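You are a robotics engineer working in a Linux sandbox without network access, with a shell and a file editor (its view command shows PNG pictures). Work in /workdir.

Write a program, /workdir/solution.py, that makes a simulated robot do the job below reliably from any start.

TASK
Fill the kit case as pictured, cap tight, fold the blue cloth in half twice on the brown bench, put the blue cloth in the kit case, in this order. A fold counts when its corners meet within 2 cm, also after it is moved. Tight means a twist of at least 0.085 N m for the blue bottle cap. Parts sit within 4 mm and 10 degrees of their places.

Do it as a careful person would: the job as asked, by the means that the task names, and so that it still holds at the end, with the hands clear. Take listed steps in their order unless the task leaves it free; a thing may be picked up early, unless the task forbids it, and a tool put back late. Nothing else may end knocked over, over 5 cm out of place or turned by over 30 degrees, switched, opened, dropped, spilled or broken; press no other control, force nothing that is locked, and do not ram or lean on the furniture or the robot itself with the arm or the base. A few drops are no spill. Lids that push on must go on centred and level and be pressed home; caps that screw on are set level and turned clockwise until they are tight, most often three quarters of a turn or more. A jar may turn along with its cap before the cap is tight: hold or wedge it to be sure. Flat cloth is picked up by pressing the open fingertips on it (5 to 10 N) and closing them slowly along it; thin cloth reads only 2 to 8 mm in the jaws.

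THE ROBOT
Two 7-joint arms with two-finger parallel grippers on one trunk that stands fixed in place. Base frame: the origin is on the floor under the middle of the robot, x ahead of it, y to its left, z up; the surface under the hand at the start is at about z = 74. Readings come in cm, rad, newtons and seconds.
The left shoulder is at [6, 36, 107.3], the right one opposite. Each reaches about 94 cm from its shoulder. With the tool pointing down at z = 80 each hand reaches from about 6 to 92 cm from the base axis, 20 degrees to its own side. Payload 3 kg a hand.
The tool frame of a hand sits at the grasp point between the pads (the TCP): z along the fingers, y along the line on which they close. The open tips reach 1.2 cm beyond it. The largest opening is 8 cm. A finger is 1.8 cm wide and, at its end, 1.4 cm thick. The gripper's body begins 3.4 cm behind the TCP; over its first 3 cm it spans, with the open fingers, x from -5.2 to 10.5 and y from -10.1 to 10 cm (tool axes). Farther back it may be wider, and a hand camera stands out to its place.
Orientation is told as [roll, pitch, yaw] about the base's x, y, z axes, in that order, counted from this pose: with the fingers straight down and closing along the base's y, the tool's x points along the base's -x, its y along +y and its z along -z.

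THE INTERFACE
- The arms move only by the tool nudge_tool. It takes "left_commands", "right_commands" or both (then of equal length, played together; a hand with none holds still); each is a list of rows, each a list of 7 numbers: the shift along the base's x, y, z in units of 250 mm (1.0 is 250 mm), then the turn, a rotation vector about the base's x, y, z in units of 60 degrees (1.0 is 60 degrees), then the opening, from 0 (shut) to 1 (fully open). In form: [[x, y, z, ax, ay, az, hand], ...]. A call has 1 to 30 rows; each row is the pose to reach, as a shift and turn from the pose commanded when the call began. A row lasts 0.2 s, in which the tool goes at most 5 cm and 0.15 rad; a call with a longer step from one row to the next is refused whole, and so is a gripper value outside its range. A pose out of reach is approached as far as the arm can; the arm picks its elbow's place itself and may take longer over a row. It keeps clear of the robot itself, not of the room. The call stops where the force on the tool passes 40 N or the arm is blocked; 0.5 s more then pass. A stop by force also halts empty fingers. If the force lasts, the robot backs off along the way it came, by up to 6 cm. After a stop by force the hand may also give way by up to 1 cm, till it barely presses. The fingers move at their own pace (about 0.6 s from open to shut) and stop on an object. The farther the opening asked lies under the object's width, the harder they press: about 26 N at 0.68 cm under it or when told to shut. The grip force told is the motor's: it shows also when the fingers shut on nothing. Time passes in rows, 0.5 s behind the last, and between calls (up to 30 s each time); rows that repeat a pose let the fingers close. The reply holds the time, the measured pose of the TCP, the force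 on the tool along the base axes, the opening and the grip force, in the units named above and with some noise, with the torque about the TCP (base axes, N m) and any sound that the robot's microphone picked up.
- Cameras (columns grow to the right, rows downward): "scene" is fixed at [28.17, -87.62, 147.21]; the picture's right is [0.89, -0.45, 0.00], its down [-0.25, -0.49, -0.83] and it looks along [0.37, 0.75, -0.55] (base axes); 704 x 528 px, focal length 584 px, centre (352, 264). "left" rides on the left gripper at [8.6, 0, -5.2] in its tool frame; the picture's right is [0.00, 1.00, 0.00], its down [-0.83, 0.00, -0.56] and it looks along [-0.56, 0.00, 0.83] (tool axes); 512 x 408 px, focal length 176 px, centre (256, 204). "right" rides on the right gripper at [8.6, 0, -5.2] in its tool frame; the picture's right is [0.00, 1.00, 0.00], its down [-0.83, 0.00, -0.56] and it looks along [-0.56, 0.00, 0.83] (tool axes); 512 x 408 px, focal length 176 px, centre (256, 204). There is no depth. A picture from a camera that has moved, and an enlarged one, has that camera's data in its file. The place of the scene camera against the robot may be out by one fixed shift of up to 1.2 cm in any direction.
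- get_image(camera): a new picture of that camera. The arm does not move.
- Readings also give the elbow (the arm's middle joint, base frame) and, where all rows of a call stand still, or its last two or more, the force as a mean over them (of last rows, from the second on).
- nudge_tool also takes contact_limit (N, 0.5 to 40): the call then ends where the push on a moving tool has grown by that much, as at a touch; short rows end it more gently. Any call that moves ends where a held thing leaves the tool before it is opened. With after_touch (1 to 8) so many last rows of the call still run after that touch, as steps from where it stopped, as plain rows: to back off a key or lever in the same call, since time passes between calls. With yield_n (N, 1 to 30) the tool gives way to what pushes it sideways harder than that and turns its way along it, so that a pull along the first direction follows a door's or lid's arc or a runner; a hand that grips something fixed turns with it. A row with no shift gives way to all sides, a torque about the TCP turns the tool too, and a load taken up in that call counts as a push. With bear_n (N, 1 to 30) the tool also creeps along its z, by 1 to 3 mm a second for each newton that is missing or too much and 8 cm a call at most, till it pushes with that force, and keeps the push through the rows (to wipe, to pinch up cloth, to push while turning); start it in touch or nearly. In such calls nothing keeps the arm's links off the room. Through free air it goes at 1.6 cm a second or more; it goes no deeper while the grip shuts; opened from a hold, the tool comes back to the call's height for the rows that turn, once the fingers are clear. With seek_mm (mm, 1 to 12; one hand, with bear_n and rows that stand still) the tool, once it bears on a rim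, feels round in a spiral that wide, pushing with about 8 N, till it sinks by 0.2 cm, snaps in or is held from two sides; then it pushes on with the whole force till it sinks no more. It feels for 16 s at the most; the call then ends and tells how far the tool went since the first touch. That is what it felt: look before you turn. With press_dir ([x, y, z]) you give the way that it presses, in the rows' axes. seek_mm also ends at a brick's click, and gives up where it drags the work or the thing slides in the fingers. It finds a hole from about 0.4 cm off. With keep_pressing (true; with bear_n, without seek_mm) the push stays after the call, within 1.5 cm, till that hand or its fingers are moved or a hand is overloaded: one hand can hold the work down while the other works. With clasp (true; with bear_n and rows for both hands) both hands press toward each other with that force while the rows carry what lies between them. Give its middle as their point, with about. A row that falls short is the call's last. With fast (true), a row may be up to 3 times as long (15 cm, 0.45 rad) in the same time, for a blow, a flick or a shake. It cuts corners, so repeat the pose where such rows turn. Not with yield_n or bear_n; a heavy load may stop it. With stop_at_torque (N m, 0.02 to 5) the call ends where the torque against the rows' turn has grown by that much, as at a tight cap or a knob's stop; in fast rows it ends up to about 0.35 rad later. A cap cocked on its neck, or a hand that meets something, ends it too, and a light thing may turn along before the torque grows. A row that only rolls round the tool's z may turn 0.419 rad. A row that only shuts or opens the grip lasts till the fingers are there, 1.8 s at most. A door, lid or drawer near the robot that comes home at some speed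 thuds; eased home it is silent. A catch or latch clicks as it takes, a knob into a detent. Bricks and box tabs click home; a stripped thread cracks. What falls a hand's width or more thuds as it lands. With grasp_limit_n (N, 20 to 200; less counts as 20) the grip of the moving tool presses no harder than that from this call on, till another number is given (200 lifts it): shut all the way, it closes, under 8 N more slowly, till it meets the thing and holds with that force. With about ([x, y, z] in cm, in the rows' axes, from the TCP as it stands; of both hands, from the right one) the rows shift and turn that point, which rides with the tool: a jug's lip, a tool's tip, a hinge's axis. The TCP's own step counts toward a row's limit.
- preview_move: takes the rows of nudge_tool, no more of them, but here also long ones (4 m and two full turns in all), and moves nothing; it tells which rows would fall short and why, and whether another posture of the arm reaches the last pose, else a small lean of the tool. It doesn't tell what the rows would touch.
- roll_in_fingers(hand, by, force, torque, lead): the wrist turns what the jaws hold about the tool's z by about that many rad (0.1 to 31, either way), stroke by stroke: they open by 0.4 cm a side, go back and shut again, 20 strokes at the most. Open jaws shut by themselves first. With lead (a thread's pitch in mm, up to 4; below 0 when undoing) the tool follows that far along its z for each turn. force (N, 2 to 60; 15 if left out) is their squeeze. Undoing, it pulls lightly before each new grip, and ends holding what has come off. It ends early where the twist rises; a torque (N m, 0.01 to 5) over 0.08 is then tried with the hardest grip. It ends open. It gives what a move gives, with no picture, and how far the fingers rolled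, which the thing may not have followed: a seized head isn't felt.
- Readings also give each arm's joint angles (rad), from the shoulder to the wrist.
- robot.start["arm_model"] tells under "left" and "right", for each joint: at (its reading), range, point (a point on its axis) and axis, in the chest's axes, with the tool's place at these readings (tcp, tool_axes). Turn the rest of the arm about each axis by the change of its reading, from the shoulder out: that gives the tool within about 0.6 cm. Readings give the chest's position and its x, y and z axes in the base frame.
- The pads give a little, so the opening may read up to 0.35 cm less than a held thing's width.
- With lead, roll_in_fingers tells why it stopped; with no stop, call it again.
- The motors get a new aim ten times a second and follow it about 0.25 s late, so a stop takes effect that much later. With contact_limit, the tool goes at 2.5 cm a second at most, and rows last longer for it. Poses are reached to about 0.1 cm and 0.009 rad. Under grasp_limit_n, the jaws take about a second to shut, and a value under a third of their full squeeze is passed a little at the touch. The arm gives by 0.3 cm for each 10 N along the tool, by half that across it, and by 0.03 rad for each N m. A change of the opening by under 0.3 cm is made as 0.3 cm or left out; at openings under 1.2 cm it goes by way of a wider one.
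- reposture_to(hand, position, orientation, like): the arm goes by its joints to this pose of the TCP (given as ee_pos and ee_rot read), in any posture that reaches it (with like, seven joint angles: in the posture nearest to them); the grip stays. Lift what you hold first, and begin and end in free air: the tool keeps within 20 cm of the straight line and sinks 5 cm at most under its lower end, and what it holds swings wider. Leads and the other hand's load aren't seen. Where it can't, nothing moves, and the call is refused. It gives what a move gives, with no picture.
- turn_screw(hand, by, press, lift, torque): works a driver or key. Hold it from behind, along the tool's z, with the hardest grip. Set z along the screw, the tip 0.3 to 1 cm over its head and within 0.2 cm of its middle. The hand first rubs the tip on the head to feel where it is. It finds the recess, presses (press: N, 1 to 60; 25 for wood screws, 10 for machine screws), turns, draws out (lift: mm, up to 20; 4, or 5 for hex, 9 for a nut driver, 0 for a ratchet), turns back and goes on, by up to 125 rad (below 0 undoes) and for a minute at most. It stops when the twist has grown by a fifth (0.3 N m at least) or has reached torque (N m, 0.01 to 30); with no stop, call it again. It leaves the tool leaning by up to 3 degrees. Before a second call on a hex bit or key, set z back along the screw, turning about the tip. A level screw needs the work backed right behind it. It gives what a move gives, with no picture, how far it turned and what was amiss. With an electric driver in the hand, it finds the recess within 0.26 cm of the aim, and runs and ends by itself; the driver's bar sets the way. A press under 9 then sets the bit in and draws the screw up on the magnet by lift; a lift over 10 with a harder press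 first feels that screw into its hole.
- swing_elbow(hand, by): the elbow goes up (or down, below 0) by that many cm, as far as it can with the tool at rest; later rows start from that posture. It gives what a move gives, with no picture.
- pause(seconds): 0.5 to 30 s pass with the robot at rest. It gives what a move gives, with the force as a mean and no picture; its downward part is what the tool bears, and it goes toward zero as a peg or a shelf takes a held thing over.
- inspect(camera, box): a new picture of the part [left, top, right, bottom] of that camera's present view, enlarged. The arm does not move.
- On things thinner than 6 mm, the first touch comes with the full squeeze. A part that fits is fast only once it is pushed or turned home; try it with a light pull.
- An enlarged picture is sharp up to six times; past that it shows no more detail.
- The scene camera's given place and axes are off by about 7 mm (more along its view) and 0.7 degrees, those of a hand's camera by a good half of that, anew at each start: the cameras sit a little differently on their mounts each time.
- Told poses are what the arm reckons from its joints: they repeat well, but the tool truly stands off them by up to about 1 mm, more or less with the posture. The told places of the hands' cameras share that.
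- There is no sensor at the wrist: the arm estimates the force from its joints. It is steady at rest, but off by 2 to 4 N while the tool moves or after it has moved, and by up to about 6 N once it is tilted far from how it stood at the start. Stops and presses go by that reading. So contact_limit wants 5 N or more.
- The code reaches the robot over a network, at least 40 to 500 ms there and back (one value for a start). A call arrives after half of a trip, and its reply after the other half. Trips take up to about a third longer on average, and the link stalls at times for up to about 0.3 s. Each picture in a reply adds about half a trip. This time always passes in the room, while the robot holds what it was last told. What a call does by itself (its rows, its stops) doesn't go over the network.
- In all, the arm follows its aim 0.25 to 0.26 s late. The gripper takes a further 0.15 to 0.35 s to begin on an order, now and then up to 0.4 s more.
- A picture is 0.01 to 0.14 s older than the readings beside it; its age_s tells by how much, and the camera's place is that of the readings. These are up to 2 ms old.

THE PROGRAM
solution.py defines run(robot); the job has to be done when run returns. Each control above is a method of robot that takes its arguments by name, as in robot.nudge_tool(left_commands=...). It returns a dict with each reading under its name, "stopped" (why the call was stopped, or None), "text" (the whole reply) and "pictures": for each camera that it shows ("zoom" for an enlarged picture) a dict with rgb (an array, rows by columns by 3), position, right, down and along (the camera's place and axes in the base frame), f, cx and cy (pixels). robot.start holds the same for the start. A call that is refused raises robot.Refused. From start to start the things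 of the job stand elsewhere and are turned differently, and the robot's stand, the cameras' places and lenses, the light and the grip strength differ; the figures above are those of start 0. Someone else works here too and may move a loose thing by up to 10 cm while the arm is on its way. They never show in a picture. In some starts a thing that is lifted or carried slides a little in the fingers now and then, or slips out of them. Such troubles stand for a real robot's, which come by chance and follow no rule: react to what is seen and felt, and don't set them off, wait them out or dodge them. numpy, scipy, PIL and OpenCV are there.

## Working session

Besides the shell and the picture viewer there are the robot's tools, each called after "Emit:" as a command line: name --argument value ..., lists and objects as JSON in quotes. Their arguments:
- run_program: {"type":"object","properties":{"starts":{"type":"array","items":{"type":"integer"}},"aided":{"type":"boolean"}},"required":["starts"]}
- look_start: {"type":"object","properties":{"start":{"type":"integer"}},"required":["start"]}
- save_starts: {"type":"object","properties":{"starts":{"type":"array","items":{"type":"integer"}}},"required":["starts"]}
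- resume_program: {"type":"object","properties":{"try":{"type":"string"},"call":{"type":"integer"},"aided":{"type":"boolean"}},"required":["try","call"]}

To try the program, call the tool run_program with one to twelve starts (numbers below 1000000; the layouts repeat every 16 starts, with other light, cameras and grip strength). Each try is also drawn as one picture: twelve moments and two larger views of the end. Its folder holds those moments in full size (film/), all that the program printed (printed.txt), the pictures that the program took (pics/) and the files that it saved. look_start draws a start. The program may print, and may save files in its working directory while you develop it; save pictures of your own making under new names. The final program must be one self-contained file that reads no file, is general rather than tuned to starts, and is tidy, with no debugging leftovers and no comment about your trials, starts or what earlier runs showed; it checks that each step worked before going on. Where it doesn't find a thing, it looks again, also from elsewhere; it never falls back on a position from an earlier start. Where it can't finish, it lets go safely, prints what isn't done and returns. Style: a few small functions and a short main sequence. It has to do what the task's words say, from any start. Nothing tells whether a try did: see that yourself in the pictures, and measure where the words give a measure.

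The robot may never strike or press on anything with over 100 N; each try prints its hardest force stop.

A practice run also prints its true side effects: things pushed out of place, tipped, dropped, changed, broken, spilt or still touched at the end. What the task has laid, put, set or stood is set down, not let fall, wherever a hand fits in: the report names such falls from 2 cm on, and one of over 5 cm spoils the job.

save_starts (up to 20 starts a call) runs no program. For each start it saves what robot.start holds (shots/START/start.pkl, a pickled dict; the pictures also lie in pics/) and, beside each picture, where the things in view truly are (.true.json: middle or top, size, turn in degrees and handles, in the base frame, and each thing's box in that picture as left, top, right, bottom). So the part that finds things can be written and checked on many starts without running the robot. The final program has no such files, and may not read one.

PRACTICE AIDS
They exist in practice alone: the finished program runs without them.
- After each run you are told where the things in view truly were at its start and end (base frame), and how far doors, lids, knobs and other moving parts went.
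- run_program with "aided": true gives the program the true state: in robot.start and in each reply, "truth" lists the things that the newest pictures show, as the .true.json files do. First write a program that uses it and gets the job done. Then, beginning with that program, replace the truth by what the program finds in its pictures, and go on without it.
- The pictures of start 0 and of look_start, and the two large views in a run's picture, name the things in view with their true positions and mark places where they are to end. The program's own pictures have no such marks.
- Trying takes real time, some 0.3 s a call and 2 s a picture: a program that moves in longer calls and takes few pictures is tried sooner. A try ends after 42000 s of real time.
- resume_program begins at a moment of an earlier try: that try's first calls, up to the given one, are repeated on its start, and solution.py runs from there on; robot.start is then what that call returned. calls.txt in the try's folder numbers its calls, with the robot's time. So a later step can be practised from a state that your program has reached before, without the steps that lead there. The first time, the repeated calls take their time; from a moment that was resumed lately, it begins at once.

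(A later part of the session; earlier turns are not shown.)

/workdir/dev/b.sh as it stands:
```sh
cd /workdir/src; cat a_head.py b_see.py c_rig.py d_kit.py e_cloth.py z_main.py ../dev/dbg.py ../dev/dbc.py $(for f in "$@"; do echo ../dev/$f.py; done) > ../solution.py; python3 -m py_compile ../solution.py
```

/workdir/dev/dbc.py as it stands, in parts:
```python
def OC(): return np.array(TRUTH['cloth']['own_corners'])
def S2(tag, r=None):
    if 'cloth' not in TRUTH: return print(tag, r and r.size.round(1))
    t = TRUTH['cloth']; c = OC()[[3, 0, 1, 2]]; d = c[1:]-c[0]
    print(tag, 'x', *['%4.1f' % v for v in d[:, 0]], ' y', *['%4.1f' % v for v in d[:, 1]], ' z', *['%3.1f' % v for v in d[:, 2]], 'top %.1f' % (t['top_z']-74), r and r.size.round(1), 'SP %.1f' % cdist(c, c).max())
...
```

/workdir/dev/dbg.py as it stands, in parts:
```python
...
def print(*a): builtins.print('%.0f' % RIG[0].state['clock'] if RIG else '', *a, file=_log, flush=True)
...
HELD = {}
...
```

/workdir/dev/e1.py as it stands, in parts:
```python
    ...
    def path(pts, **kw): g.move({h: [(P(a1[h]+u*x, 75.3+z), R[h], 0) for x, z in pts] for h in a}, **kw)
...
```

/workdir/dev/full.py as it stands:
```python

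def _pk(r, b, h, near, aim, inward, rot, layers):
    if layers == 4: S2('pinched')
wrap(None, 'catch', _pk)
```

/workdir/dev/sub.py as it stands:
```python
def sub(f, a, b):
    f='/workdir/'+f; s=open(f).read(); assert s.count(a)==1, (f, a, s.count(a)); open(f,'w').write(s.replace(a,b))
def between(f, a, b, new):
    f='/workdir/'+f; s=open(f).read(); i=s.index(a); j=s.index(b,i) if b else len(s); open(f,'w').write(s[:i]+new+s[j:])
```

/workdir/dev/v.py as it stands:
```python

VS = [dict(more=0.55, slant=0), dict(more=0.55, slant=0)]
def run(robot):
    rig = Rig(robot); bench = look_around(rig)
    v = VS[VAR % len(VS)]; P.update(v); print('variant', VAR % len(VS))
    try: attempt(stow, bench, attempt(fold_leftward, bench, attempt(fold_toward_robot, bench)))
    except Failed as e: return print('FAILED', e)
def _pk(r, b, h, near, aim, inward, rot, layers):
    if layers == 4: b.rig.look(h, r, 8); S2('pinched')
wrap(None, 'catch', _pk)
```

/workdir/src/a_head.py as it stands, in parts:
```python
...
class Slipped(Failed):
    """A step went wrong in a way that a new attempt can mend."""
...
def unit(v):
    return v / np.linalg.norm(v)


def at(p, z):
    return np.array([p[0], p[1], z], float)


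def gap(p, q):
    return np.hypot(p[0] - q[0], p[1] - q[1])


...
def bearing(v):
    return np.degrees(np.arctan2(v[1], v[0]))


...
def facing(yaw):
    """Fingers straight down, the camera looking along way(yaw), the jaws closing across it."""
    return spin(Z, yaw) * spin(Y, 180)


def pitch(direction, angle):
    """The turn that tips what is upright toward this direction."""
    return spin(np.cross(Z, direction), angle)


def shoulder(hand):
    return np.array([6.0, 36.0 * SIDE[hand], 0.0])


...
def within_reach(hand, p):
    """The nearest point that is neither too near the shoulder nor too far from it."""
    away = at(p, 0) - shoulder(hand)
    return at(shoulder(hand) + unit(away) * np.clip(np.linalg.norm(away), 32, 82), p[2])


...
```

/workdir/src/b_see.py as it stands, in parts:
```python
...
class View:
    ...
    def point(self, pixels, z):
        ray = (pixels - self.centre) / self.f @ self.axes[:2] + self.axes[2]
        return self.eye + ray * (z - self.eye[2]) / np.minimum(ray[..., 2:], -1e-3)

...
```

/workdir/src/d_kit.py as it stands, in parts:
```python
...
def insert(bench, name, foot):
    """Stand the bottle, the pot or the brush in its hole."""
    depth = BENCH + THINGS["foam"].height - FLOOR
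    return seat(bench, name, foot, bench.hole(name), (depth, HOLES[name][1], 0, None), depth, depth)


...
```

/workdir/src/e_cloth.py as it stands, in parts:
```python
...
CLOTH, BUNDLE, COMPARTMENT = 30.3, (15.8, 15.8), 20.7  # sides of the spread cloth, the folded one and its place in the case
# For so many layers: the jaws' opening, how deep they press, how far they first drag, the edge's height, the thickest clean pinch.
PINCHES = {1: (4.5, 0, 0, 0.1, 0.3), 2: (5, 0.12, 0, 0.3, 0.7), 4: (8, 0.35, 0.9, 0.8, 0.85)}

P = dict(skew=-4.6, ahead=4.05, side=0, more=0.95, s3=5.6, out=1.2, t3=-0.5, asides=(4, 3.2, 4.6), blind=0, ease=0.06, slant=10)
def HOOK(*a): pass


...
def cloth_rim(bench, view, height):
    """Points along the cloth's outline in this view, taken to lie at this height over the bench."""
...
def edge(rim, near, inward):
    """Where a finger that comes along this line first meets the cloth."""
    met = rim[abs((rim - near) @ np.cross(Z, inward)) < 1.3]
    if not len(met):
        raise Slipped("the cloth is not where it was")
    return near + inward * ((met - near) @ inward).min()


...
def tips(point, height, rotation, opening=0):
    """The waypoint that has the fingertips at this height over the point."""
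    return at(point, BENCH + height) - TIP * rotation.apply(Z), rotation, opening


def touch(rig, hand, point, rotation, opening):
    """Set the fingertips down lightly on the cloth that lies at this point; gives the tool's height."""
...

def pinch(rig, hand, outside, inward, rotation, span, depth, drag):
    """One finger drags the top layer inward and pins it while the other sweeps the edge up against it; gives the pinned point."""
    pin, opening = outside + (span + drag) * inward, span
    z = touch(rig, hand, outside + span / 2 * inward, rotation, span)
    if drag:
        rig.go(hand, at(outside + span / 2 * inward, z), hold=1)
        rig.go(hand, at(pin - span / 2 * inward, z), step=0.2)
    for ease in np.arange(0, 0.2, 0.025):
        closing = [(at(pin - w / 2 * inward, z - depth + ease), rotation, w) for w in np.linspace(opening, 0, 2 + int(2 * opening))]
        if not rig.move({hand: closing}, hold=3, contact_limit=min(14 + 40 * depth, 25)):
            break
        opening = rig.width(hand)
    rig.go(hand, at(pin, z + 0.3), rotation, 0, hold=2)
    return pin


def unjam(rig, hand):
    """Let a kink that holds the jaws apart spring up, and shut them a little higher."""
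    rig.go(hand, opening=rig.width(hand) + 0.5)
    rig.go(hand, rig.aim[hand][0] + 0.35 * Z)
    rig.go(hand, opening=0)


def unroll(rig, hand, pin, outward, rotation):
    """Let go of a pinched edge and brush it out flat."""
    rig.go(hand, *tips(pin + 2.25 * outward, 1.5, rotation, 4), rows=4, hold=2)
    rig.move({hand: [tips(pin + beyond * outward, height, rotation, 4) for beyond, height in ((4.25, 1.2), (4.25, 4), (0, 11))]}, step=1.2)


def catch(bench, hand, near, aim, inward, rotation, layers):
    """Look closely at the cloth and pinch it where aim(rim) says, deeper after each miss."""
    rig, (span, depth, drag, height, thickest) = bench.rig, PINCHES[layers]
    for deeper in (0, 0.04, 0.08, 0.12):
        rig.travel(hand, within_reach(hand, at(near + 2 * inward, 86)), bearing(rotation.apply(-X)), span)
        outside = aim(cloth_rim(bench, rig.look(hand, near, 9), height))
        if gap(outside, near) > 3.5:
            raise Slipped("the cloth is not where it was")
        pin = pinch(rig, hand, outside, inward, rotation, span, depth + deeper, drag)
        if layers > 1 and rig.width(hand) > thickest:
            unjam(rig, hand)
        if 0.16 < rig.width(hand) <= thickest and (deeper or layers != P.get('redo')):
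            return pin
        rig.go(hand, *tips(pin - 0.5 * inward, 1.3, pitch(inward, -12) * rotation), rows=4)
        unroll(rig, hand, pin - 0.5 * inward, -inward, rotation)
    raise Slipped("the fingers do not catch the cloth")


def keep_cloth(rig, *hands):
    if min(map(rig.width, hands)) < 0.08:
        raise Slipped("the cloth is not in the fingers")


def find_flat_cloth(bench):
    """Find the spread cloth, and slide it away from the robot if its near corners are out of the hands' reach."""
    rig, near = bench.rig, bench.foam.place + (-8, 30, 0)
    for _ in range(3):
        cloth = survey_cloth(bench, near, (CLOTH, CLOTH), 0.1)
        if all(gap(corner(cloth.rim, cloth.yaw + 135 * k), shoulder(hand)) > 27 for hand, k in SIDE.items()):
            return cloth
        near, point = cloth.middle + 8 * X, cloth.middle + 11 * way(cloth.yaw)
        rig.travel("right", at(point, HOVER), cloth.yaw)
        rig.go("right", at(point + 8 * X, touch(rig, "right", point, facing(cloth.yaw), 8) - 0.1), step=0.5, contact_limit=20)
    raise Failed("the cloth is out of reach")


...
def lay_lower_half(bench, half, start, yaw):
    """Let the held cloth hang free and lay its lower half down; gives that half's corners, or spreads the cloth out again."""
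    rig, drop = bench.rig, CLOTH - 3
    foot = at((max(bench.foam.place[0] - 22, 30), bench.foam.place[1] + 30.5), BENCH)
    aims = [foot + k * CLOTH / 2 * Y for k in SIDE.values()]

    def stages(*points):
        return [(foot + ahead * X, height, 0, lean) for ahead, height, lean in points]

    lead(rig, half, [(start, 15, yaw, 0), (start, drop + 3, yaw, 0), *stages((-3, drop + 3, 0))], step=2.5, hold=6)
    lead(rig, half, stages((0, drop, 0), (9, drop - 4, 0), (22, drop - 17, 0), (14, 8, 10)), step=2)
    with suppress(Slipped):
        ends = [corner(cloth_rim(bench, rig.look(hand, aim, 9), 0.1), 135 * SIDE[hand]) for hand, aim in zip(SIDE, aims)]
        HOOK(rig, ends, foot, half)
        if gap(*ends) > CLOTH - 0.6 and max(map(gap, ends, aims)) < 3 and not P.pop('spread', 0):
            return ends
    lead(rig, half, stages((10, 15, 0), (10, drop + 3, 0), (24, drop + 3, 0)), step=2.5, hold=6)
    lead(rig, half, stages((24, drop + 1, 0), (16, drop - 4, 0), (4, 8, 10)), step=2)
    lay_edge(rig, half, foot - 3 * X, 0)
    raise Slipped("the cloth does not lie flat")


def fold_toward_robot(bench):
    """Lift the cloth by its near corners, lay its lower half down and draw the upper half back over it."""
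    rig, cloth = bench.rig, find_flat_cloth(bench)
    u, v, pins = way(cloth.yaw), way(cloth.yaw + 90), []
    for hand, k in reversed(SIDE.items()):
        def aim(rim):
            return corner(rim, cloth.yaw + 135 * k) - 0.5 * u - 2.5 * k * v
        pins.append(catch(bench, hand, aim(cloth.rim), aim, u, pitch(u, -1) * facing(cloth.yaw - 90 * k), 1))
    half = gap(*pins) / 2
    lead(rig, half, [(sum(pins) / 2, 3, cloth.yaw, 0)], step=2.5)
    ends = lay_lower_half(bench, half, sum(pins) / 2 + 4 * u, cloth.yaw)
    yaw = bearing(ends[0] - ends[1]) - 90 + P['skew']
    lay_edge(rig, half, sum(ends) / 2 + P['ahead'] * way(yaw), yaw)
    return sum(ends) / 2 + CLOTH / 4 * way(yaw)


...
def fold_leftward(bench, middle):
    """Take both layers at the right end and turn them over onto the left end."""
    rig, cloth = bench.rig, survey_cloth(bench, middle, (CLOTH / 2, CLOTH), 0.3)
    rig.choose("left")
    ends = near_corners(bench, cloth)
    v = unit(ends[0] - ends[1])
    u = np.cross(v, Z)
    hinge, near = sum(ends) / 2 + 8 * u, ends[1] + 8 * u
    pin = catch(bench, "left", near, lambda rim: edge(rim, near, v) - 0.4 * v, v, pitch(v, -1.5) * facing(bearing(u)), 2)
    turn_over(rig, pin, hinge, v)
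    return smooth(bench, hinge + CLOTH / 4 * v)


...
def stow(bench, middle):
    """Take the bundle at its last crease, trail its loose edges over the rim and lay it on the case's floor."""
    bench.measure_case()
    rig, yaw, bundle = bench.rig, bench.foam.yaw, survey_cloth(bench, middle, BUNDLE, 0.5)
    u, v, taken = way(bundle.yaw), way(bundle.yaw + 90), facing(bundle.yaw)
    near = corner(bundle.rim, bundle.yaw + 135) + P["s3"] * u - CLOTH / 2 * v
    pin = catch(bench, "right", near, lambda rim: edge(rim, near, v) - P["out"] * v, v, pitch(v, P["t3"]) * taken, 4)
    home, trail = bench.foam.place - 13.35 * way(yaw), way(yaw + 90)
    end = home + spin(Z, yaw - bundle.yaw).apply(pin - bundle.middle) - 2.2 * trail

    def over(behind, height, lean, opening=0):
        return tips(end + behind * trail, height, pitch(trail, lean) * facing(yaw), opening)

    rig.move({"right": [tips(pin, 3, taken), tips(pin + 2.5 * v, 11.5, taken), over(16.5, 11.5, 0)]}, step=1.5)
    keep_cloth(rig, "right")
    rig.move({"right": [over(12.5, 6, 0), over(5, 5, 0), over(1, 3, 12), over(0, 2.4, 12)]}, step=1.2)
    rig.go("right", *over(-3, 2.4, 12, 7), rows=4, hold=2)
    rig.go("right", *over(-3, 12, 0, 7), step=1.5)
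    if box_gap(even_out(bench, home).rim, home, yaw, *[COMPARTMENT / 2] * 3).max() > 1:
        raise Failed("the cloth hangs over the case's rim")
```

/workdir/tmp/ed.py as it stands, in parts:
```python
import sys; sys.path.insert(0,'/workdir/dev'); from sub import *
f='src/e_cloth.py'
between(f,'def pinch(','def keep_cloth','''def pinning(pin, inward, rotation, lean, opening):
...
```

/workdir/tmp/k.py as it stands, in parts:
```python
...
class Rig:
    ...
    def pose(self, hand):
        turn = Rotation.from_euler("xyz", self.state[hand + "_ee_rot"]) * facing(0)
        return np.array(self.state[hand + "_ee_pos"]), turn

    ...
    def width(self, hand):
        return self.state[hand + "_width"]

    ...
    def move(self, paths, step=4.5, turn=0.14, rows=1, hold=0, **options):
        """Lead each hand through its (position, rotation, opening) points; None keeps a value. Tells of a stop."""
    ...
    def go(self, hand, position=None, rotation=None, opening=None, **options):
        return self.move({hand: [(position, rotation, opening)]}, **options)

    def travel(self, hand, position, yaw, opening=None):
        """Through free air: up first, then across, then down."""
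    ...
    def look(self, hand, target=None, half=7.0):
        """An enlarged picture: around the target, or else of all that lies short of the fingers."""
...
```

```bash
cd /workdir && python3 - <<'E'
import sys; sys.path.insert(0,'dev')
from sub import *
f='src/e_cloth.py'
between(f,'# For so many layers','\nP = dict','''# span: the jaws' opening; sweep: how far the outer finger travels; depth: how deep they press;
# height: where the edge lies; thickest: the most that a clean pinch reads.
Pinch = namedtuple("Pinch", "span sweep depth height thickest")
SINGLE, DOUBLE, FOURFOLD = Pinch(4.5, 0, 0.2, 0.1, 0.3), Pinch(5, 5, 0.12, 0.3, 0.7), Pinch(8, 8, 0.35, 0.8, 0.85)
''')
between(f,'def pinch(','def unjam','''def pinch(rig, hand, outside, inward, rotation, style):
    """Gather the edge between a finger that stands outside it and one that presses on the cloth; gives where they meet."""
    meeting, opening = outside + style.sweep * inward, style.span
    z = touch(rig, hand, outside + style.span / 2 * inward, rotation, style.span)
    STAGE(rig, hand, style, meeting)
    for ease in np.arange(0, 0.2, 0.025):
        closing = [(at(meeting + w * (0.5 - style.sweep / style.span) * inward, z - style.depth + ease), rotation, w)
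                   for w in np.linspace(opening, 0, 2 + int(2 * opening))]
        if not rig.move({hand: closing}, hold=3, contact_limit=min(14 + 40 * style.depth, 25)):
            break
        opening = rig.width(hand)
    STAGE(rig, hand, style, meeting)
    rig.go(hand, at(meeting, z + 0.3), rotation, 0, hold=2)
    STAGE(rig, hand, style, meeting)
    return meeting


''')
sub(f,'def HOOK(*a): pass','def HOOK(*a): pass\ndef STAGE(*a): pass')
between(f,'def catch(','def keep_cloth','''def catch(bench, hand, near, aim, inward, rotation, style):
    """Look closely at the cloth and pinch it where aim(rim) says; gives the pinched point."""
    rig = bench.rig
    for _ in range(4):
        rig.travel(hand, within_reach(hand, at(near + 2 * inward, 86)), bearing(rotation.apply(-X)), style.span)
        outside = aim(cloth_rim(bench, rig.look(hand, near, 9), style.height))
        if gap(outside, near) > 3.5:
            raise Slipped("the cloth is not where it was")
        pin = pinch(rig, hand, outside, inward, rotation, style)
        if style != SINGLE and rig.width(hand) > style.thickest:
            unjam(rig, hand)
        if 0.16 < rig.width(hand) <= style.thickest:
            return pin
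        rig.go(hand, *tips(pin - 0.5 * inward, 1.3, pitch(inward, -12) * rotation), rows=4)
        unroll(rig, hand, pin - 0.5 * inward, -inward, rotation)
    raise Slipped("the fingers do not catch the cloth")


''')
sub(f,"pitch(u, -1) * facing(cloth.yaw - 90 * k), 1)","pitch(u, -0.4) * facing(cloth.yaw - 90 * k), SINGLE)")
sub(f,"facing(bearing(u)), 2)","facing(bearing(u)), DOUBLE)")
sub(f,"shoulder(hand)) > 27 for","shoulder(hand)) > 29 for")
sub(f,"sum(pins) / 2 + 4 * u, cloth.yaw)","sum(pins) / 2 + 8 * u, cloth.yaw)")
sub(f,'''    pin = catch(bench, "right", near, lambda rim: edge(rim, near, v) - P["out"] * v, v, pitch(v, P["t3"]) * taken, 4)''',
'''    near = edge(bundle.rim, near, -v) - (P['d'] + FOURFOLD.span) * v
    pin = catch(bench, "right", near, lambda rim: near, v, pitch(v, P["t3"]) * taken, FOURFOLD)''')
sub(f,"out=1.2, ","d=9.4, ")
sub(f," and not P.pop('spread', 0)","")
between('dev/v.py','VS = ','\ndef run',"VS = [dict(d=d, slant=0) for d in (8.5, 8.9, 9.3, 9.7, 10.1, 10.5)]")
between('dev/v.py','def _pk',None,'')
open('dev/full.py','w').write('''
def STAGE(rig, hand, style, pin):
    if style.span == FOURFOLD.span:
        rig.look(hand, pin + 4 * Y, 10); c = OC()[[3, 0, 1, 2]]; HELD.setdefault('d', []).append(' '.join('%d' % round(10 * x) for x in (c - pin) @ unit(at(rig.pose(hand)[1].apply(Y), 0))))
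        if len(HELD['d']) == 3: print('DD', ' > '.join(HELD.pop('d'))); S2('pinched')
''')
open('dev/c2.sh','w').write('''cd /workdir; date; python3 dev/d2.py $1 | while read v s rest; do echo "$v $s $(grep F1 runs/$1_start$s/log.txt | cut -d' ' -f3-5,7-9) $rest [$(grep DD runs/$1_start$s/log.txt | cut -d' ' -f3-)]"; done | sed 's/\\b0\\././g; s/wt/t/'; grep -E "FAIL|STOP|Trying" runs/$1_*/log.txt | sed 's/runs.[0-9]*_start//; s/.log.txt:[0-9]*//; s/  */ /g' | cut -c1-110; grep -c LAY runs/$1_*/log.txt | grep -v ':1'; for d in runs/$1_*; do sed '/LAY/q' $d/log.txt | grep '  shut' | sed 's/.*=0//' | tr -d '\\n'; printf ' '; done
''')
E
sh dev/b.sh u v full
```

```text
(no output)
```

Emit:
run_program --starts '[0,4,17,26,44,45,48,52,65,74,92,93]' --aided true

```text
start 0: the program ran to its end; ended at 289 s after 131 calls; force stops 0; side effects: none; picture: runs/175_start0/film.png
truly, at the start (base frame, cm): silver dip bottle middle [71.6, 45.4, 77.6], turned 162.0 degrees; red polish pot middle [42.6, 40.7, 76.1], turned 57.0 degrees; round brush middle [70.7, 36.8, 79.2], turned 89.0 degrees; blue bottle cap middle [42.3, 31.1, 74.8], turned 29.0 degrees; white pot lid middle [52.6, 33.1, 74.5], turned 79.0 degrees; blue cloth middle [51.8, 6.5, 74.0], its own corners [[35.5, 21.6, 74.1], [36.8, -8.7, 74.1], [67.1, -8.0, 74.1], [65.9, 22.2, 74.1]], 100% lying open; brown bench top [64.0, 8.0, 74.0], turned -90.0 degrees; kit case top [46.0, -22.0, 74.4], turned -90.0 degrees; brush block middle [70.7, 36.8, 75.2], turned -91.0 degrees; kit case middle [49.0, -22.0, 75.5], turned -90.0 degrees
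truly, at the end (base frame, cm): silver dip bottle middle [71.6, 45.4, 77.6], turned 162.0 degrees; red polish pot middle [42.6, 40.7, 76.1], turned 57.0 degrees; round brush middle [70.7, 36.8, 79.2], turned 89.0 degrees; blue bottle cap middle [42.3, 31.1, 74.8], turned 29.0 degrees; white pot lid middle [52.6, 33.1, 74.5], turned 79.0 degrees; blue cloth middle [45.8, -22.1, 75.0], its own corners [[38.6, -15.1, 74.6], [40.5, -13.4, 75.5], [39.3, -14.3, 75.3], [39.1, -15.0, 74.5]], 26% lying open; brown bench top [64.0, 8.0, 74.0], turned -90.0 degrees; kit case top [46.0, -22.0, 74.4], turned -90.0 degrees; kit case middle [49.0, -22.0, 75.5], turned -90.0 degrees; care kit leaflet middle [84.4, -3.9, 87.3], turned -85.0 degrees; brush block middle [70.7, 36.8, 75.2], turned -91.0 degrees

start 4: the program ran to its end; ended at 256 s after 121 calls; force stops 1, the hardest at 55 N; side effects: none; picture: runs/175_start4/film.png
truly, at the start (base frame, cm): silver dip bottle middle [42.5, 38.1, 77.6], turned -62.0 degrees; red polish pot middle [51.6, 26.2, 76.1], turned -141.0 degrees; round brush middle [58.8, 34.0, 79.2], turned 97.0 degrees; blue bottle cap middle [57.8, 27.0, 74.8], turned -94.0 degrees; white pot lid middle [41.2, 30.8, 74.5], turned 141.0 degrees; blue cloth middle [49.1, 2.2, 74.0], its own corners [[33.4, 17.9, 74.1], [33.5, -12.3, 74.1], [63.8, -12.9, 74.1], [63.8, 17.4, 74.1]], 100% lying open; brown bench top [64.0, 3.0, 74.0], turned -90.0 degrees; kit case top [46.0, -27.0, 74.4], turned -90.0 degrees; brush block middle [58.8, 34.0, 75.2], turned -83.0 degrees; kit case middle [49.0, -27.0, 75.5], turned -90.0 degrees; care kit leaflet middle [85.4, 14.3, 87.3], turned -95.0 degrees
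truly, at the end (base frame, cm): silver dip bottle middle [42.5, 38.1, 77.6], turned -62.0 degrees; red polish pot middle [51.6, 26.2, 76.1], turned -141.0 degrees; round brush middle [58.8, 34.0, 79.2], turned 97.0 degrees; blue bottle cap middle [57.8, 27.0, 74.8], turned -94.0 degrees; white pot lid middle [41.2, 30.8, 74.5], turned 141.0 degrees; blue cloth middle [45.6, -27.5, 74.9], its own corners [[37.3, -21.0, 74.6], [38.4, -20.9, 75.1], [38.0, -21.3, 75.2], [38.0, -20.7, 74.5]], 26% lying open; brown bench top [64.0, 3.0, 74.0], turned -90.0 degrees; kit case top [46.0, -27.0, 74.4], turned -90.0 degrees; kit case middle [49.0, -27.0, 75.5], turned -90.0 degrees; brush block middle [58.8, 34.0, 75.2], turned -83.0 degrees

start 17: the program ran to its end; ended at 245 s after 125 calls; force stops 0; side effects: none; picture: runs/175_start17/film.png
truly, at the start (base frame, cm): silver dip bottle middle [55.4, 30.1, 77.6], turned 78.0 degrees; red polish pot middle [65.5, 22.0, 76.1], turned 85.0 degrees; round brush middle [71.9, 18.4, 79.2], turned 70.0 degrees; blue bottle cap middle [52.2, 22.5, 74.8], turned 43.0 degrees; white pot lid middle [76.3, 31.2, 74.5], turned -166.0 degrees; blue cloth middle [60.6, -1.2, 74.0], its own corners [[44.3, 13.9, 74.1], [45.5, -16.3, 74.1], [75.9, -15.7, 74.1], [74.7, 14.5, 74.1]], 100% lying open; brown bench top [79.0, -2.0, 74.0], turned -90.0 degrees; kit case top [61.0, -32.0, 74.4], turned -90.0 degrees; kit case middle [64.0, -32.0, 75.5], turned -90.0 degrees; brush block middle [71.9, 18.4, 75.2], turned -110.0 degrees; care kit leaflet middle [99.2, -2.7, 87.3], turned -89.0 degrees
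truly, at the end (base frame, cm): silver dip bottle middle [55.4, 30.1, 77.6], turned 78.0 degrees; red polish pot middle [65.5, 22.0, 76.1], turned 85.0 degrees; round brush middle [71.9, 18.4, 79.2], turned 70.0 degrees; blue bottle cap middle [52.2, 22.5, 74.8], turned 43.0 degrees; white pot lid middle [76.3, 31.2, 74.5], turned -166.0 degrees; blue cloth middle [60.4, -32.6, 74.9], its own corners [[51.9, -26.7, 74.8], [53.2, -26.3, 75.3], [52.6, -26.6, 75.4], [52.4, -26.6, 74.5]], 25% lying open; brown bench top [79.0, -2.0, 74.0], turned -90.0 degrees; kit case top [61.0, -32.0, 74.4], turned -90.0 degrees; kit case middle [64.0, -32.0, 75.5], turned -90.0 degrees

start 26: the program ran to its end; ended at 334 s after 137 calls; force stops 0; side effects: none; picture: runs/175_start26/film.png
truly, at the start (base frame, cm): silver dip bottle middle [39.0, 36.7, 77.6], turned -144.0 degrees; red polish pot middle [48.9, 32.5, 76.1], turned -74.0 degrees; round brush middle [51.5, 39.3, 79.2], turned 96.0 degrees; blue bottle cap middle [42.9, 53.5, 74.8], turned 52.0 degrees; white pot lid middle [35.7, 28.6, 74.5], turned -115.0 degrees; blue cloth middle [53.0, 6.7, 74.0], its own corners [[36.9, 22.0, 74.1], [37.7, -8.2, 74.1], [68.1, -8.0, 74.1], [67.3, 22.2, 74.1]], 100% lying open; brown bench top [64.0, 8.0, 74.0], turned -90.0 degrees; kit case top [46.0, -22.0, 74.4], turned -90.0 degrees; care kit leaflet middle [82.1, 19.5, 87.3], turned -103.0 degrees; kit case middle [49.0, -22.0, 75.5], turned -90.0 degrees; brush block middle [51.5, 39.3, 75.2], turned -84.0 degrees
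truly, at the end (base frame, cm): silver dip bottle middle [39.0, 36.7, 77.6], turned -144.0 degrees; red polish pot middle [48.9, 32.5, 76.1], turned -74.0 degrees; round brush middle [51.5, 39.3, 79.2], turned 96.0 degrees; blue bottle cap middle [42.9, 53.5, 74.8], turned 52.0 degrees; white pot lid middle [35.7, 28.6, 74.5], turned -115.0 degrees; blue cloth middle [45.6, -23.1, 74.9], its own corners [[37.4, -16.6, 74.7], [38.7, -16.2, 74.9], [38.3, -16.8, 75.2], [37.9, -16.4, 74.5]], 26% lying open; brown bench top [64.0, 8.0, 74.0], turned -90.0 degrees; kit case top [46.0, -22.0, 74.4], turned -90.0 degrees; kit case middle [49.0, -22.0, 75.5], turned -90.0 degrees; brush block middle [51.5, 39.3, 75.2], turned -84.0 degrees

start 44: the program ran to its end; ended at 262 s after 128 calls; force stops 0; side effects: none; picture: runs/175_start44/film.png
truly, at the start (base frame, cm): silver dip bottle middle [64.6, 27.8, 77.6], turned -18.0 degrees; red polish pot middle [48.7, 21.5, 76.1], turned 161.0 degrees; round brush middle [70.7, 20.5, 79.2], turned 67.0 degrees; blue bottle cap middle [58.5, 32.6, 74.8], turned -101.0 degrees; white pot lid middle [44.9, 28.4, 74.5], turned -148.0 degrees; blue cloth middle [49.7, -7.0, 74.0], its own corners [[31.3, 5.4, 74.1], [37.2, -24.3, 74.1], [67.1, -18.9, 74.1], [61.2, 10.8, 74.1]], 100% lying open; brown bench top [64.0, -7.0, 74.0], turned -90.0 degrees; kit case top [46.0, -37.0, 74.4], turned -90.0 degrees; brush block middle [70.7, 20.5, 75.2], turned -113.0 degrees; kit case middle [49.0, -37.0, 75.5], turned -90.0 degrees; care kit leaflet middle [84.4, -12.4, 87.3], turned -87.0 degrees
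truly, at the end (base frame, cm): silver dip bottle middle [64.6, 27.8, 77.6], turned -18.0 degrees; red polish pot middle [48.7, 21.5, 76.1], turned 161.0 degrees; round brush middle [70.7, 20.5, 79.2], turned 67.0 degrees; blue bottle cap middle [58.5, 32.6, 74.8], turned -101.0 degrees; white pot lid middle [44.9, 28.4, 74.5], turned -148.0 degrees; blue cloth middle [45.6, -38.9, 74.9], its own corners [[37.2, -32.6, 74.5], [38.1, -32.6, 75.0], [37.5, -33.2, 75.1], [37.5, -32.6, 74.5]], 26% lying open; brown bench top [64.0, -7.0, 74.0], turned -90.0 degrees; kit case top [46.0, -37.0, 74.4], turned -90.0 degrees; kit case middle [49.0, -37.0, 75.5], turned -90.0 degrees; care kit leaflet middle [84.4, -12.4, 87.3], turned -87.0 degrees

start 45: the program ran to its end; ended at 277 s after 121 calls; force stops 0; side effects: none; picture: runs/175_start45/film.png
truly, at the start (base frame, cm): silver dip bottle middle [49.0, 33.4, 77.6], turned 43.0 degrees; red polish pot middle [53.9, 23.8, 76.1], turned -135.0 degrees; round brush middle [63.9, 19.2, 79.2], turned 95.0 degrees; blue bottle cap middle [47.2, 21.2, 74.8], turned 39.0 degrees; white pot lid middle [64.5, 34.8, 74.5], turned 169.0 degrees; blue cloth middle [57.0, -3.2, 74.0], its own corners [[39.2, 10.2, 74.1], [43.6, -19.8, 74.1], [73.7, -16.0, 74.1], [69.4, 13.9, 74.1]], 100% lying open; brown bench top [69.0, -2.0, 74.0], turned -90.0 degrees; kit case top [51.0, -32.0, 74.4], turned -90.0 degrees; brush block middle [63.9, 19.2, 75.2], turned -85.0 degrees; kit case middle [54.0, -32.0, 75.5], turned -90.0 degrees; care kit leaflet middle [88.5, 1.6, 87.3], turned -79.0 degrees
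truly, at the end (base frame, cm): silver dip bottle middle [49.0, 33.4, 77.6], turned 43.0 degrees; red polish pot middle [53.9, 23.8, 76.1], turned -135.0 degrees; round brush middle [63.9, 19.2, 79.2], turned 95.0 degrees; blue bottle cap middle [47.2, 21.2, 74.8], turned 39.0 degrees; white pot lid middle [64.5, 34.8, 74.5], turned 169.0 degrees; blue cloth middle [50.7, -34.1, 74.9], its own corners [[42.3, -27.8, 74.6], [43.6, -27.6, 74.9], [43.0, -28.1, 74.9], [42.8, -27.6, 74.6]], 26% lying open; brown bench top [69.0, -2.0, 74.0], turned -90.0 degrees; kit case top [51.0, -32.0, 74.4], turned -90.0 degrees; kit case middle [54.0, -32.0, 75.5], turned -90.0 degrees

start 48: the program ran to its end; ended at 296 s after 126 calls; force stops 0; side effects: none; picture: runs/175_start48/film.png
truly, at the start (base frame, cm): silver dip bottle middle [71.6, 45.4, 77.6], turned 162.0 degrees; red polish pot middle [42.6, 40.7, 76.1], turned 57.0 degrees; round brush middle [70.7, 36.8, 79.2], turned 89.0 degrees; blue bottle cap middle [42.3, 31.1, 74.8], turned 29.0 degrees; white pot lid middle [52.6, 33.1, 74.5], turned 79.0 degrees; blue cloth middle [51.8, 6.5, 74.0], its own corners [[35.5, 21.6, 74.1], [36.8, -8.7, 74.1], [67.1, -8.0, 74.1], [65.9, 22.2, 74.1]], 100% lying open; brown bench top [64.0, 8.0, 74.0], turned -90.0 degrees; kit case top [46.0, -22.0, 74.4], turned -90.0 degrees; care kit leaflet middle [84.4, -3.9, 87.3], turned -85.0 degrees; brush block middle [70.7, 36.8, 75.2], turned -91.0 degrees; kit case middle [49.0, -22.0, 75.5], turned -90.0 degrees
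truly, at the end (base frame, cm): silver dip bottle middle [71.6, 45.4, 77.6], turned 162.0 degrees; red polish pot middle [42.6, 40.7, 76.1], turned 57.0 degrees; round brush middle [70.7, 36.8, 79.2], turned 89.0 degrees; blue bottle cap middle [42.3, 31.1, 74.8], turned 29.0 degrees; white pot lid middle [52.6, 33.1, 74.5], turned 79.0 degrees; blue cloth middle [45.6, -21.8, 74.9], its own corners [[37.7, -14.3, 74.6], [38.8, -15.5, 74.9], [37.3, -16.5, 74.6], [38.5, -14.1, 74.5]], 27% lying open; brown bench top [64.0, 8.0, 74.0], turned -90.0 degrees; kit case top [46.0, -22.0, 74.4], turned -90.0 degrees; kit case middle [49.0, -22.0, 75.5], turned -90.0 degrees; care kit leaflet middle [84.4, -3.9, 87.3], turned -85.0 degrees; brush block middle [70.7, 36.8, 75.2], turned -91.0 degrees

start 52: the program ran to its end; ended at 270 s after 133 calls; force stops 0; side effects: none; picture: runs/175_start52/film.png
truly, at the start (base frame, cm): silver dip bottle middle [42.5, 38.1, 77.6], turned -62.0 degrees; red polish pot middle [51.6, 26.2, 76.1], turned -141.0 degrees; round brush middle [58.8, 34.0, 79.2], turned 97.0 degrees; blue bottle cap middle [57.8, 27.0, 74.8], turned -94.0 degrees; white pot lid middle [41.2, 30.8, 74.5], turned 141.0 degrees; blue cloth middle [49.1, 2.2, 74.0], its own corners [[33.4, 17.9, 74.1], [33.5, -12.3, 74.1], [63.8, -12.9, 74.1], [63.8, 17.4, 74.1]], 100% lying open; brown bench top [64.0, 3.0, 74.0], turned -90.0 degrees; kit case top [46.0, -27.0, 74.4], turned -90.0 degrees; brush block middle [58.8, 34.0, 75.2], turned -83.0 degrees; kit case middle [49.0, -27.0, 75.5], turned -90.0 degrees; care kit leaflet middle [85.4, 14.3, 87.3], turned -95.0 degrees
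truly, at the end (base frame, cm): silver dip bottle middle [42.5, 38.1, 77.6], turned -62.0 degrees; red polish pot middle [51.6, 26.2, 76.1], turned -141.0 degrees; round brush middle [58.8, 34.0, 79.2], turned 97.0 degrees; blue bottle cap middle [57.8, 27.0, 74.8], turned -94.0 degrees; white pot lid middle [41.2, 30.8, 74.5], turned 141.0 degrees; blue cloth middle [45.8, -25.4, 74.8], its own corners [[38.7, -16.9, 74.5], [40.0, -18.1, 75.1], [39.1, -19.0, 75.2], [39.7, -16.7, 74.5]], 27% lying open; brown bench top [64.0, 3.0, 74.0], turned -90.0 degrees; kit case top [46.0, -27.0, 74.4], turned -90.0 degrees; kit case middle [49.0, -27.0, 75.5], turned -90.0 degrees; brush block middle [58.8, 34.0, 75.2], turned -83.0 degrees

start 65: the program ran to its end; ended at 196 s after 115 calls; force stops 0; side effects: none; picture: runs/175_start65/film.png
truly, at the start (base frame, cm): silver dip bottle middle [55.4, 30.1, 77.6], turned 78.0 degrees; red polish pot middle [65.5, 22.0, 76.1], turned 85.0 degrees; round brush middle [71.9, 18.4, 79.2], turned 70.0 degrees; blue bottle cap middle [52.2, 22.5, 74.8], turned 43.0 degrees; white pot lid middle [76.3, 31.2, 74.5], turned -166.0 degrees; blue cloth middle [60.6, -1.2, 74.0], its own corners [[44.3, 13.9, 74.1], [45.5, -16.3, 74.1], [75.9, -15.7, 74.1], [74.7, 14.5, 74.1]], 100% lying open; brown bench top [79.0, -2.0, 74.0], turned -90.0 degrees; kit case top [61.0, -32.0, 74.4], turned -90.0 degrees; brush block middle [71.9, 18.4, 75.2], turned -110.0 degrees; kit case middle [64.0, -32.0, 75.5], turned -90.0 degrees
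truly, at the end (base frame, cm): silver dip bottle middle [55.4, 30.1, 77.6], turned 78.0 degrees; red polish pot middle [65.5, 22.0, 76.1], turned 85.0 degrees; round brush middle [71.9, 18.4, 79.2], turned 70.0 degrees; blue bottle cap middle [52.2, 22.5, 74.8], turned 43.0 degrees; white pot lid middle [76.3, 31.2, 74.5], turned -166.0 degrees; blue cloth middle [49.0, 0.7, 72.2], its own corners [[44.1, 3.9, 56.7], [44.0, -16.9, 74.2], [67.3, -4.0, 74.1], [50.1, 20.9, 74.1]], 68% lying open; brown bench top [79.0, -2.0, 74.0], turned -90.0 degrees; kit case top [61.0, -32.0, 74.4], turned -90.0 degrees; brush block middle [71.9, 18.4, 75.2], turned -110.0 degrees

start 74: the program ran to its end; ended at 295 s after 136 calls; force stops 0; side effects: none; picture: runs/175_start74/film.png
truly, at the start (base frame, cm): silver dip bottle middle [39.0, 36.7, 77.6], turned -144.0 degrees; red polish pot middle [48.9, 32.5, 76.1], turned -74.0 degrees; round brush middle [51.5, 39.3, 79.2], turned 96.0 degrees; blue bottle cap middle [42.9, 53.5, 74.8], turned 52.0 degrees; white pot lid middle [35.7, 28.6, 74.5], turned -115.0 degrees; blue cloth middle [53.0, 6.7, 74.0], its own corners [[36.9, 22.0, 74.1], [37.7, -8.2, 74.1], [68.1, -8.0, 74.1], [67.3, 22.2, 74.1]], 100% lying open; brown bench top [64.0, 8.0, 74.0], turned -90.0 degrees; kit case top [46.0, -22.0, 74.4], turned -90.0 degrees; brush block middle [51.5, 39.3, 75.2], turned -84.0 degrees; care kit leaflet middle [82.1, 19.5, 87.3], turned -103.0 degrees; kit case middle [49.0, -22.0, 75.5], turned -90.0 degrees
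truly, at the end (base frame, cm): silver dip bottle middle [39.0, 36.7, 77.6], turned -144.0 degrees; red polish pot middle [48.9, 32.5, 76.1], turned -74.0 degrees; round brush middle [51.5, 39.3, 79.2], turned 96.0 degrees; blue bottle cap middle [42.9, 53.5, 74.8], turned 52.0 degrees; white pot lid middle [35.7, 28.6, 74.5], turned -115.0 degrees; blue cloth middle [45.5, -21.9, 74.9], its own corners [[37.5, -14.0, 74.5], [39.6, -14.9, 75.2], [38.7, -16.0, 75.5], [38.4, -14.0, 74.5]], 26% lying open; brown bench top [64.0, 8.0, 74.0], turned -90.0 degrees; kit case top [46.0, -22.0, 74.4], turned -90.0 degrees; kit case middle [49.0, -22.0, 75.5], turned -90.0 degrees; brush block middle [51.5, 39.3, 75.2], turned -84.0 degrees

start 92: the program ran to its end; ended at 231 s after 113 calls; force stops 0; side effects: none; picture: runs/175_start92/film.png
truly, at the start (base frame, cm): silver dip bottle middle [64.6, 27.9, 77.6], turned -18.0 degrees; red polish pot middle [48.7, 21.5, 76.1], turned 161.0 degrees; round brush middle [70.7, 20.5, 79.2], turned 67.0 degrees; blue bottle cap middle [58.5, 32.6, 74.8], turned -101.0 degrees; white pot lid middle [44.9, 28.4, 74.5], turned -148.0 degrees; blue cloth middle [49.7, -7.0, 74.0], its own corners [[31.3, 5.4, 74.1], [37.2, -24.3, 74.1], [67.1, -18.9, 74.1], [61.2, 10.8, 74.1]], 100% lying open; brown bench top [64.0, -7.0, 74.0], turned -90.0 degrees; kit case top [46.0, -37.0, 74.4], turned -90.0 degrees; kit case middle [49.0, -37.0, 75.5], turned -90.0 degrees; care kit leaflet middle [84.4, -12.3, 87.3], turned -87.0 degrees; brush block middle [70.7, 20.5, 75.2], turned -113.0 degrees
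truly, at the end (base frame, cm): silver dip bottle middle [64.6, 27.9, 77.6], turned -18.0 degrees; red polish pot middle [48.7, 21.5, 76.1], turned 161.0 degrees; round brush middle [70.7, 20.5, 79.2], turned 67.0 degrees; blue bottle cap middle [58.5, 32.6, 74.8], turned -101.0 degrees; white pot lid middle [44.9, 28.4, 74.5], turned -148.0 degrees; blue cloth middle [45.7, -39.3, 74.8], its own corners [[37.6, -33.0, 74.8], [38.2, -32.9, 75.0], [37.7, -33.3, 75.1], [38.2, -32.7, 74.5]], 26% lying open; brown bench top [64.0, -7.0, 74.0], turned -90.0 degrees; kit case top [45.9, -37.1, 74.4], turned -90.0 degrees; kit case middle [48.9, -37.1, 75.5], turned -90.0 degrees

start 93: the program ran to its end; ended at 277 s after 126 calls; force stops 0; side effects: none; picture: runs/175_start93/film.png
truly, at the start (base frame, cm): silver dip bottle middle [49.0, 33.3, 77.6], turned 43.0 degrees; red polish pot middle [53.9, 23.8, 76.1], turned -135.0 degrees; round brush middle [63.9, 19.2, 79.2], turned 95.0 degrees; blue bottle cap middle [47.2, 21.2, 74.8], turned 39.0 degrees; white pot lid middle [64.6, 34.8, 74.5], turned 169.0 degrees; blue cloth middle [57.0, -3.2, 74.0], its own corners [[39.2, 10.1, 74.1], [43.6, -19.8, 74.1], [73.7, -16.0, 74.1], [69.4, 13.9, 74.1]], 100% lying open; brown bench top [69.0, -2.0, 74.0], turned -90.0 degrees; kit case top [51.0, -32.0, 74.4], turned -90.0 degrees; brush block middle [63.9, 19.2, 75.2], turned -85.0 degrees; kit case middle [54.0, -32.0, 75.5], turned -90.0 degrees
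truly, at the end (base frame, cm): silver dip bottle middle [49.0, 33.3, 77.6], turned 43.0 degrees; red polish pot middle [53.9, 23.8, 76.1], turned -135.0 degrees; round brush middle [63.9, 19.2, 79.2], turned 95.0 degrees; blue bottle cap middle [47.2, 21.2, 74.8], turned 39.0 degrees; white pot lid middle [64.6, 34.8, 74.5], turned 169.0 degrees; blue cloth middle [49.9, -34.1, 74.8], its own corners [[41.2, -28.0, 74.5], [42.1, -27.9, 75.2], [42.4, -27.9, 75.2], [42.4, -27.4, 74.5]], 26% lying open; brown bench top [69.0, -2.0, 74.0], turned -90.0 degrees; kit case top [51.0, -32.1, 74.4], turned -90.0 degrees; kit case middle [54.0, -32.1, 75.5], turned -90.0 degrees
```

```bash
cd /workdir && sh dev/c2.sh 175
```

```text
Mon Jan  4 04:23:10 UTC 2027
0 0 L 1 -5 R 4 3 B -8 -3 -5|2 16 12 =1.7 dP 1 1 1|1 2 -6 C -4 12 8|-1 16 4 =2.5 t1.2/.13=.38 t0.5/.25=.41 s1.3 1.1 1.1 > -4 13 3|-1 17 7 =2.6 > -5 13 2|-1 17 7 =2.7 > -5 14 2|-1 16 7 =2.7 [70 72 87 82 > 82 84 99 88 > 86 89 104 92]
0 4 L 7 -5 R 7 4 B -5 2 -2|0 -1 -7 =1.1 dP 0 0 0|2 3 -2 C -7 4 -2|-3 -3 -16 =1.7 t1.3/.10=.44 t0.7/.29=.7 s1.4 .3 > -7 4 0|-3 -2 -6 =1.2 [85 85 84 78 > 97 96 97 87 > 101 103 103 92]
1 17 L 2 -4 R 6 4 B -2 -1 -4|-2 3 -3 =.8 dP -1 0 0|1 1 -5 C -6 8 2|-2 2 -12 =1.6 t1.6/.10=.4 t0.8/.29=.7 s1.4 .3 > -5 8 2|-1 3 0 =1.4 [87 85 90 84 > 93 92 97 88 > 99 98 103 91]
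1 26 L 3 -5 R 8 3 B -8 1 -2|1 5 -2 =1.2 dP 0 1 -1|1 0 -7 C -6 8 6|-2 0 -13 =1.7 t1.3/.17=.47 t0.6/.25=.41 s1.2 .6 .6 > -6 8 3|-1 2 -5 =1.5 > -6 8 4|-1 2 -4 =1.4 > -5 8 4|-2 2 -4 =1.4 [84 84 89 82 > 96 96 102 88 > 100 101 105 91]
2 44 L 11 -3 R 7 5 B -3 0 -2|1 1 -5 =1.0 dP -1 0 -4|1 1 -6 C -3 6 -2|-2 -2 -15 =1.6 t1.2/.15=.37 t1.1/.18=.53 s1.3 .8 .8 > -3 6 -1|-1 0 -9 =1.1 > -3 6 0|-1 -1 -10 =1.2 > -3 6 0|0 0 -6 =1.0 [92 92 93 87 > 97 99 99 90 > 100 102 102 89]
2 45 L 5 -6 R 8 4 B -4 5 -1|1 6 -3 =1.1 dP 0 -1 -2|0 0 -5 C -4 8 -1|-4 -3 -17 =1.7 t1.6/.10=.38 t0.4/.22=.64 s1.6 .9 .8 > -4 9 0|-3 -1 -10 =1.3 > -5 8 0|-3 -1 -9 =1.3 > -5 8 2|-2 0 -5 =1.3 [88 89 95 85 > 97 98 103 90 > 99 100 105 91]
3 48 L 9 -3 R 7 6 B -5 1 -4|-2 0 -4 =.8 dP -1 -5 -9|3 -10 -18 C -7 3 -7|-3 -20 -32 =3.3 t1.4/.17=.45 t0.8/.23=.26 s2.8 2.3 2.2 > -8 3 -11|-3 -16 -26 =2.8 > -8 3 -11|-2 -14 -24 =2.6 > -8 3 -12|-2 -14 -24 =2.7 [99 97 99 95 > 103 102 103 96 > 124 125 114 102]
3 52 L 1 -7 R 6 3 B -7 -1 -3|-1 0 -6 =1.0 dP 1 2 0|8 6 2 C -10 2 -5|-3 -18 -29 =3.0 t1.5/.11=.5 t1.0/.20=.25 s2.8 2.3 2.2 > -10 3 -5|-3 -14 -24 =2.5 > -11 3 -5|-3 -14 -24 =2.5 > -10 3 -6|-2 -14 -23 =2.5 [99 98 99 93 > 97 100 103 96 > 109 116 115 105]
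4 65  -- ['t0.2/.12=.21', 't0.4/.15=.16', 't0.1/.17=.16', 't0.3/.16=.0', 't0.1/.19=.16'] []
4 74 L 3 -5 R 5 2 B -8 -3 -2|1 4 -2 =1.0 dP 1 -1 -3|4 -7 -13 C -8 12 10|-1 -14 -25 =3.1 t1.2/.15=.32 t0.9/.24=.26 s2.4 1.8 1.8 > -8 13 6|-1 -11 -20 =2.5 > -8 13 4|0 -9 -20 =2.5 > -9 12 3|0 -9 -20 =2.5 [99 100 103 97 > 103 104 107 97 > 118 123 115 103]
5 92 L 4 -7 R 5 4 B -4 -1 -1|0 -2 -6 =.9 dP -2 0 0|0 1 -1 C -6 0 -8|-3 -3 -18 =2.0 t1.5/.06=.54 t0.6/.23=.29 s1.5 .4 > -6 0 -5|-3 -2 -6 =1.0 [108 108 106 102 > 106 106 105 101 > 109 109 108 102]
5 93 L 3 -4 R 6 4 B -7 -1 -3|1 2 -2 =.9 dP -1 0 -2|1 0 -8 C -12 -3 -4|-7 -9 -23 =2.4 t1.3/.14=.55 t0.8/.22=.35 s2.0 .6 .4 > -13 -3 -1|-6 -5 -8 =1.5 > -12 -3 0|-6 -5 -5 =1.4 [103 104 105 101 > 107 109 110 105 > 115 117 117 105]
4 STOP #52 stopped in row 2 (left hand): the force on the tool passed its limit at 55 N (the readings are from
65 STOP #79 stopped in row 13 (left hand): the held thing left the tool; the commanded pose is now the measure
65 Trying again: the fingers do not catch the cloth.
65 FAILED the cloth does not lie as it should
runs/175_start65/log.txt:0
.22.24 .2.17 .22.25 .18.18 .21.21 .26.22 .22.22 .25.25 .21.16.16.0.16 .2.2 .22.26 .2.2 
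```

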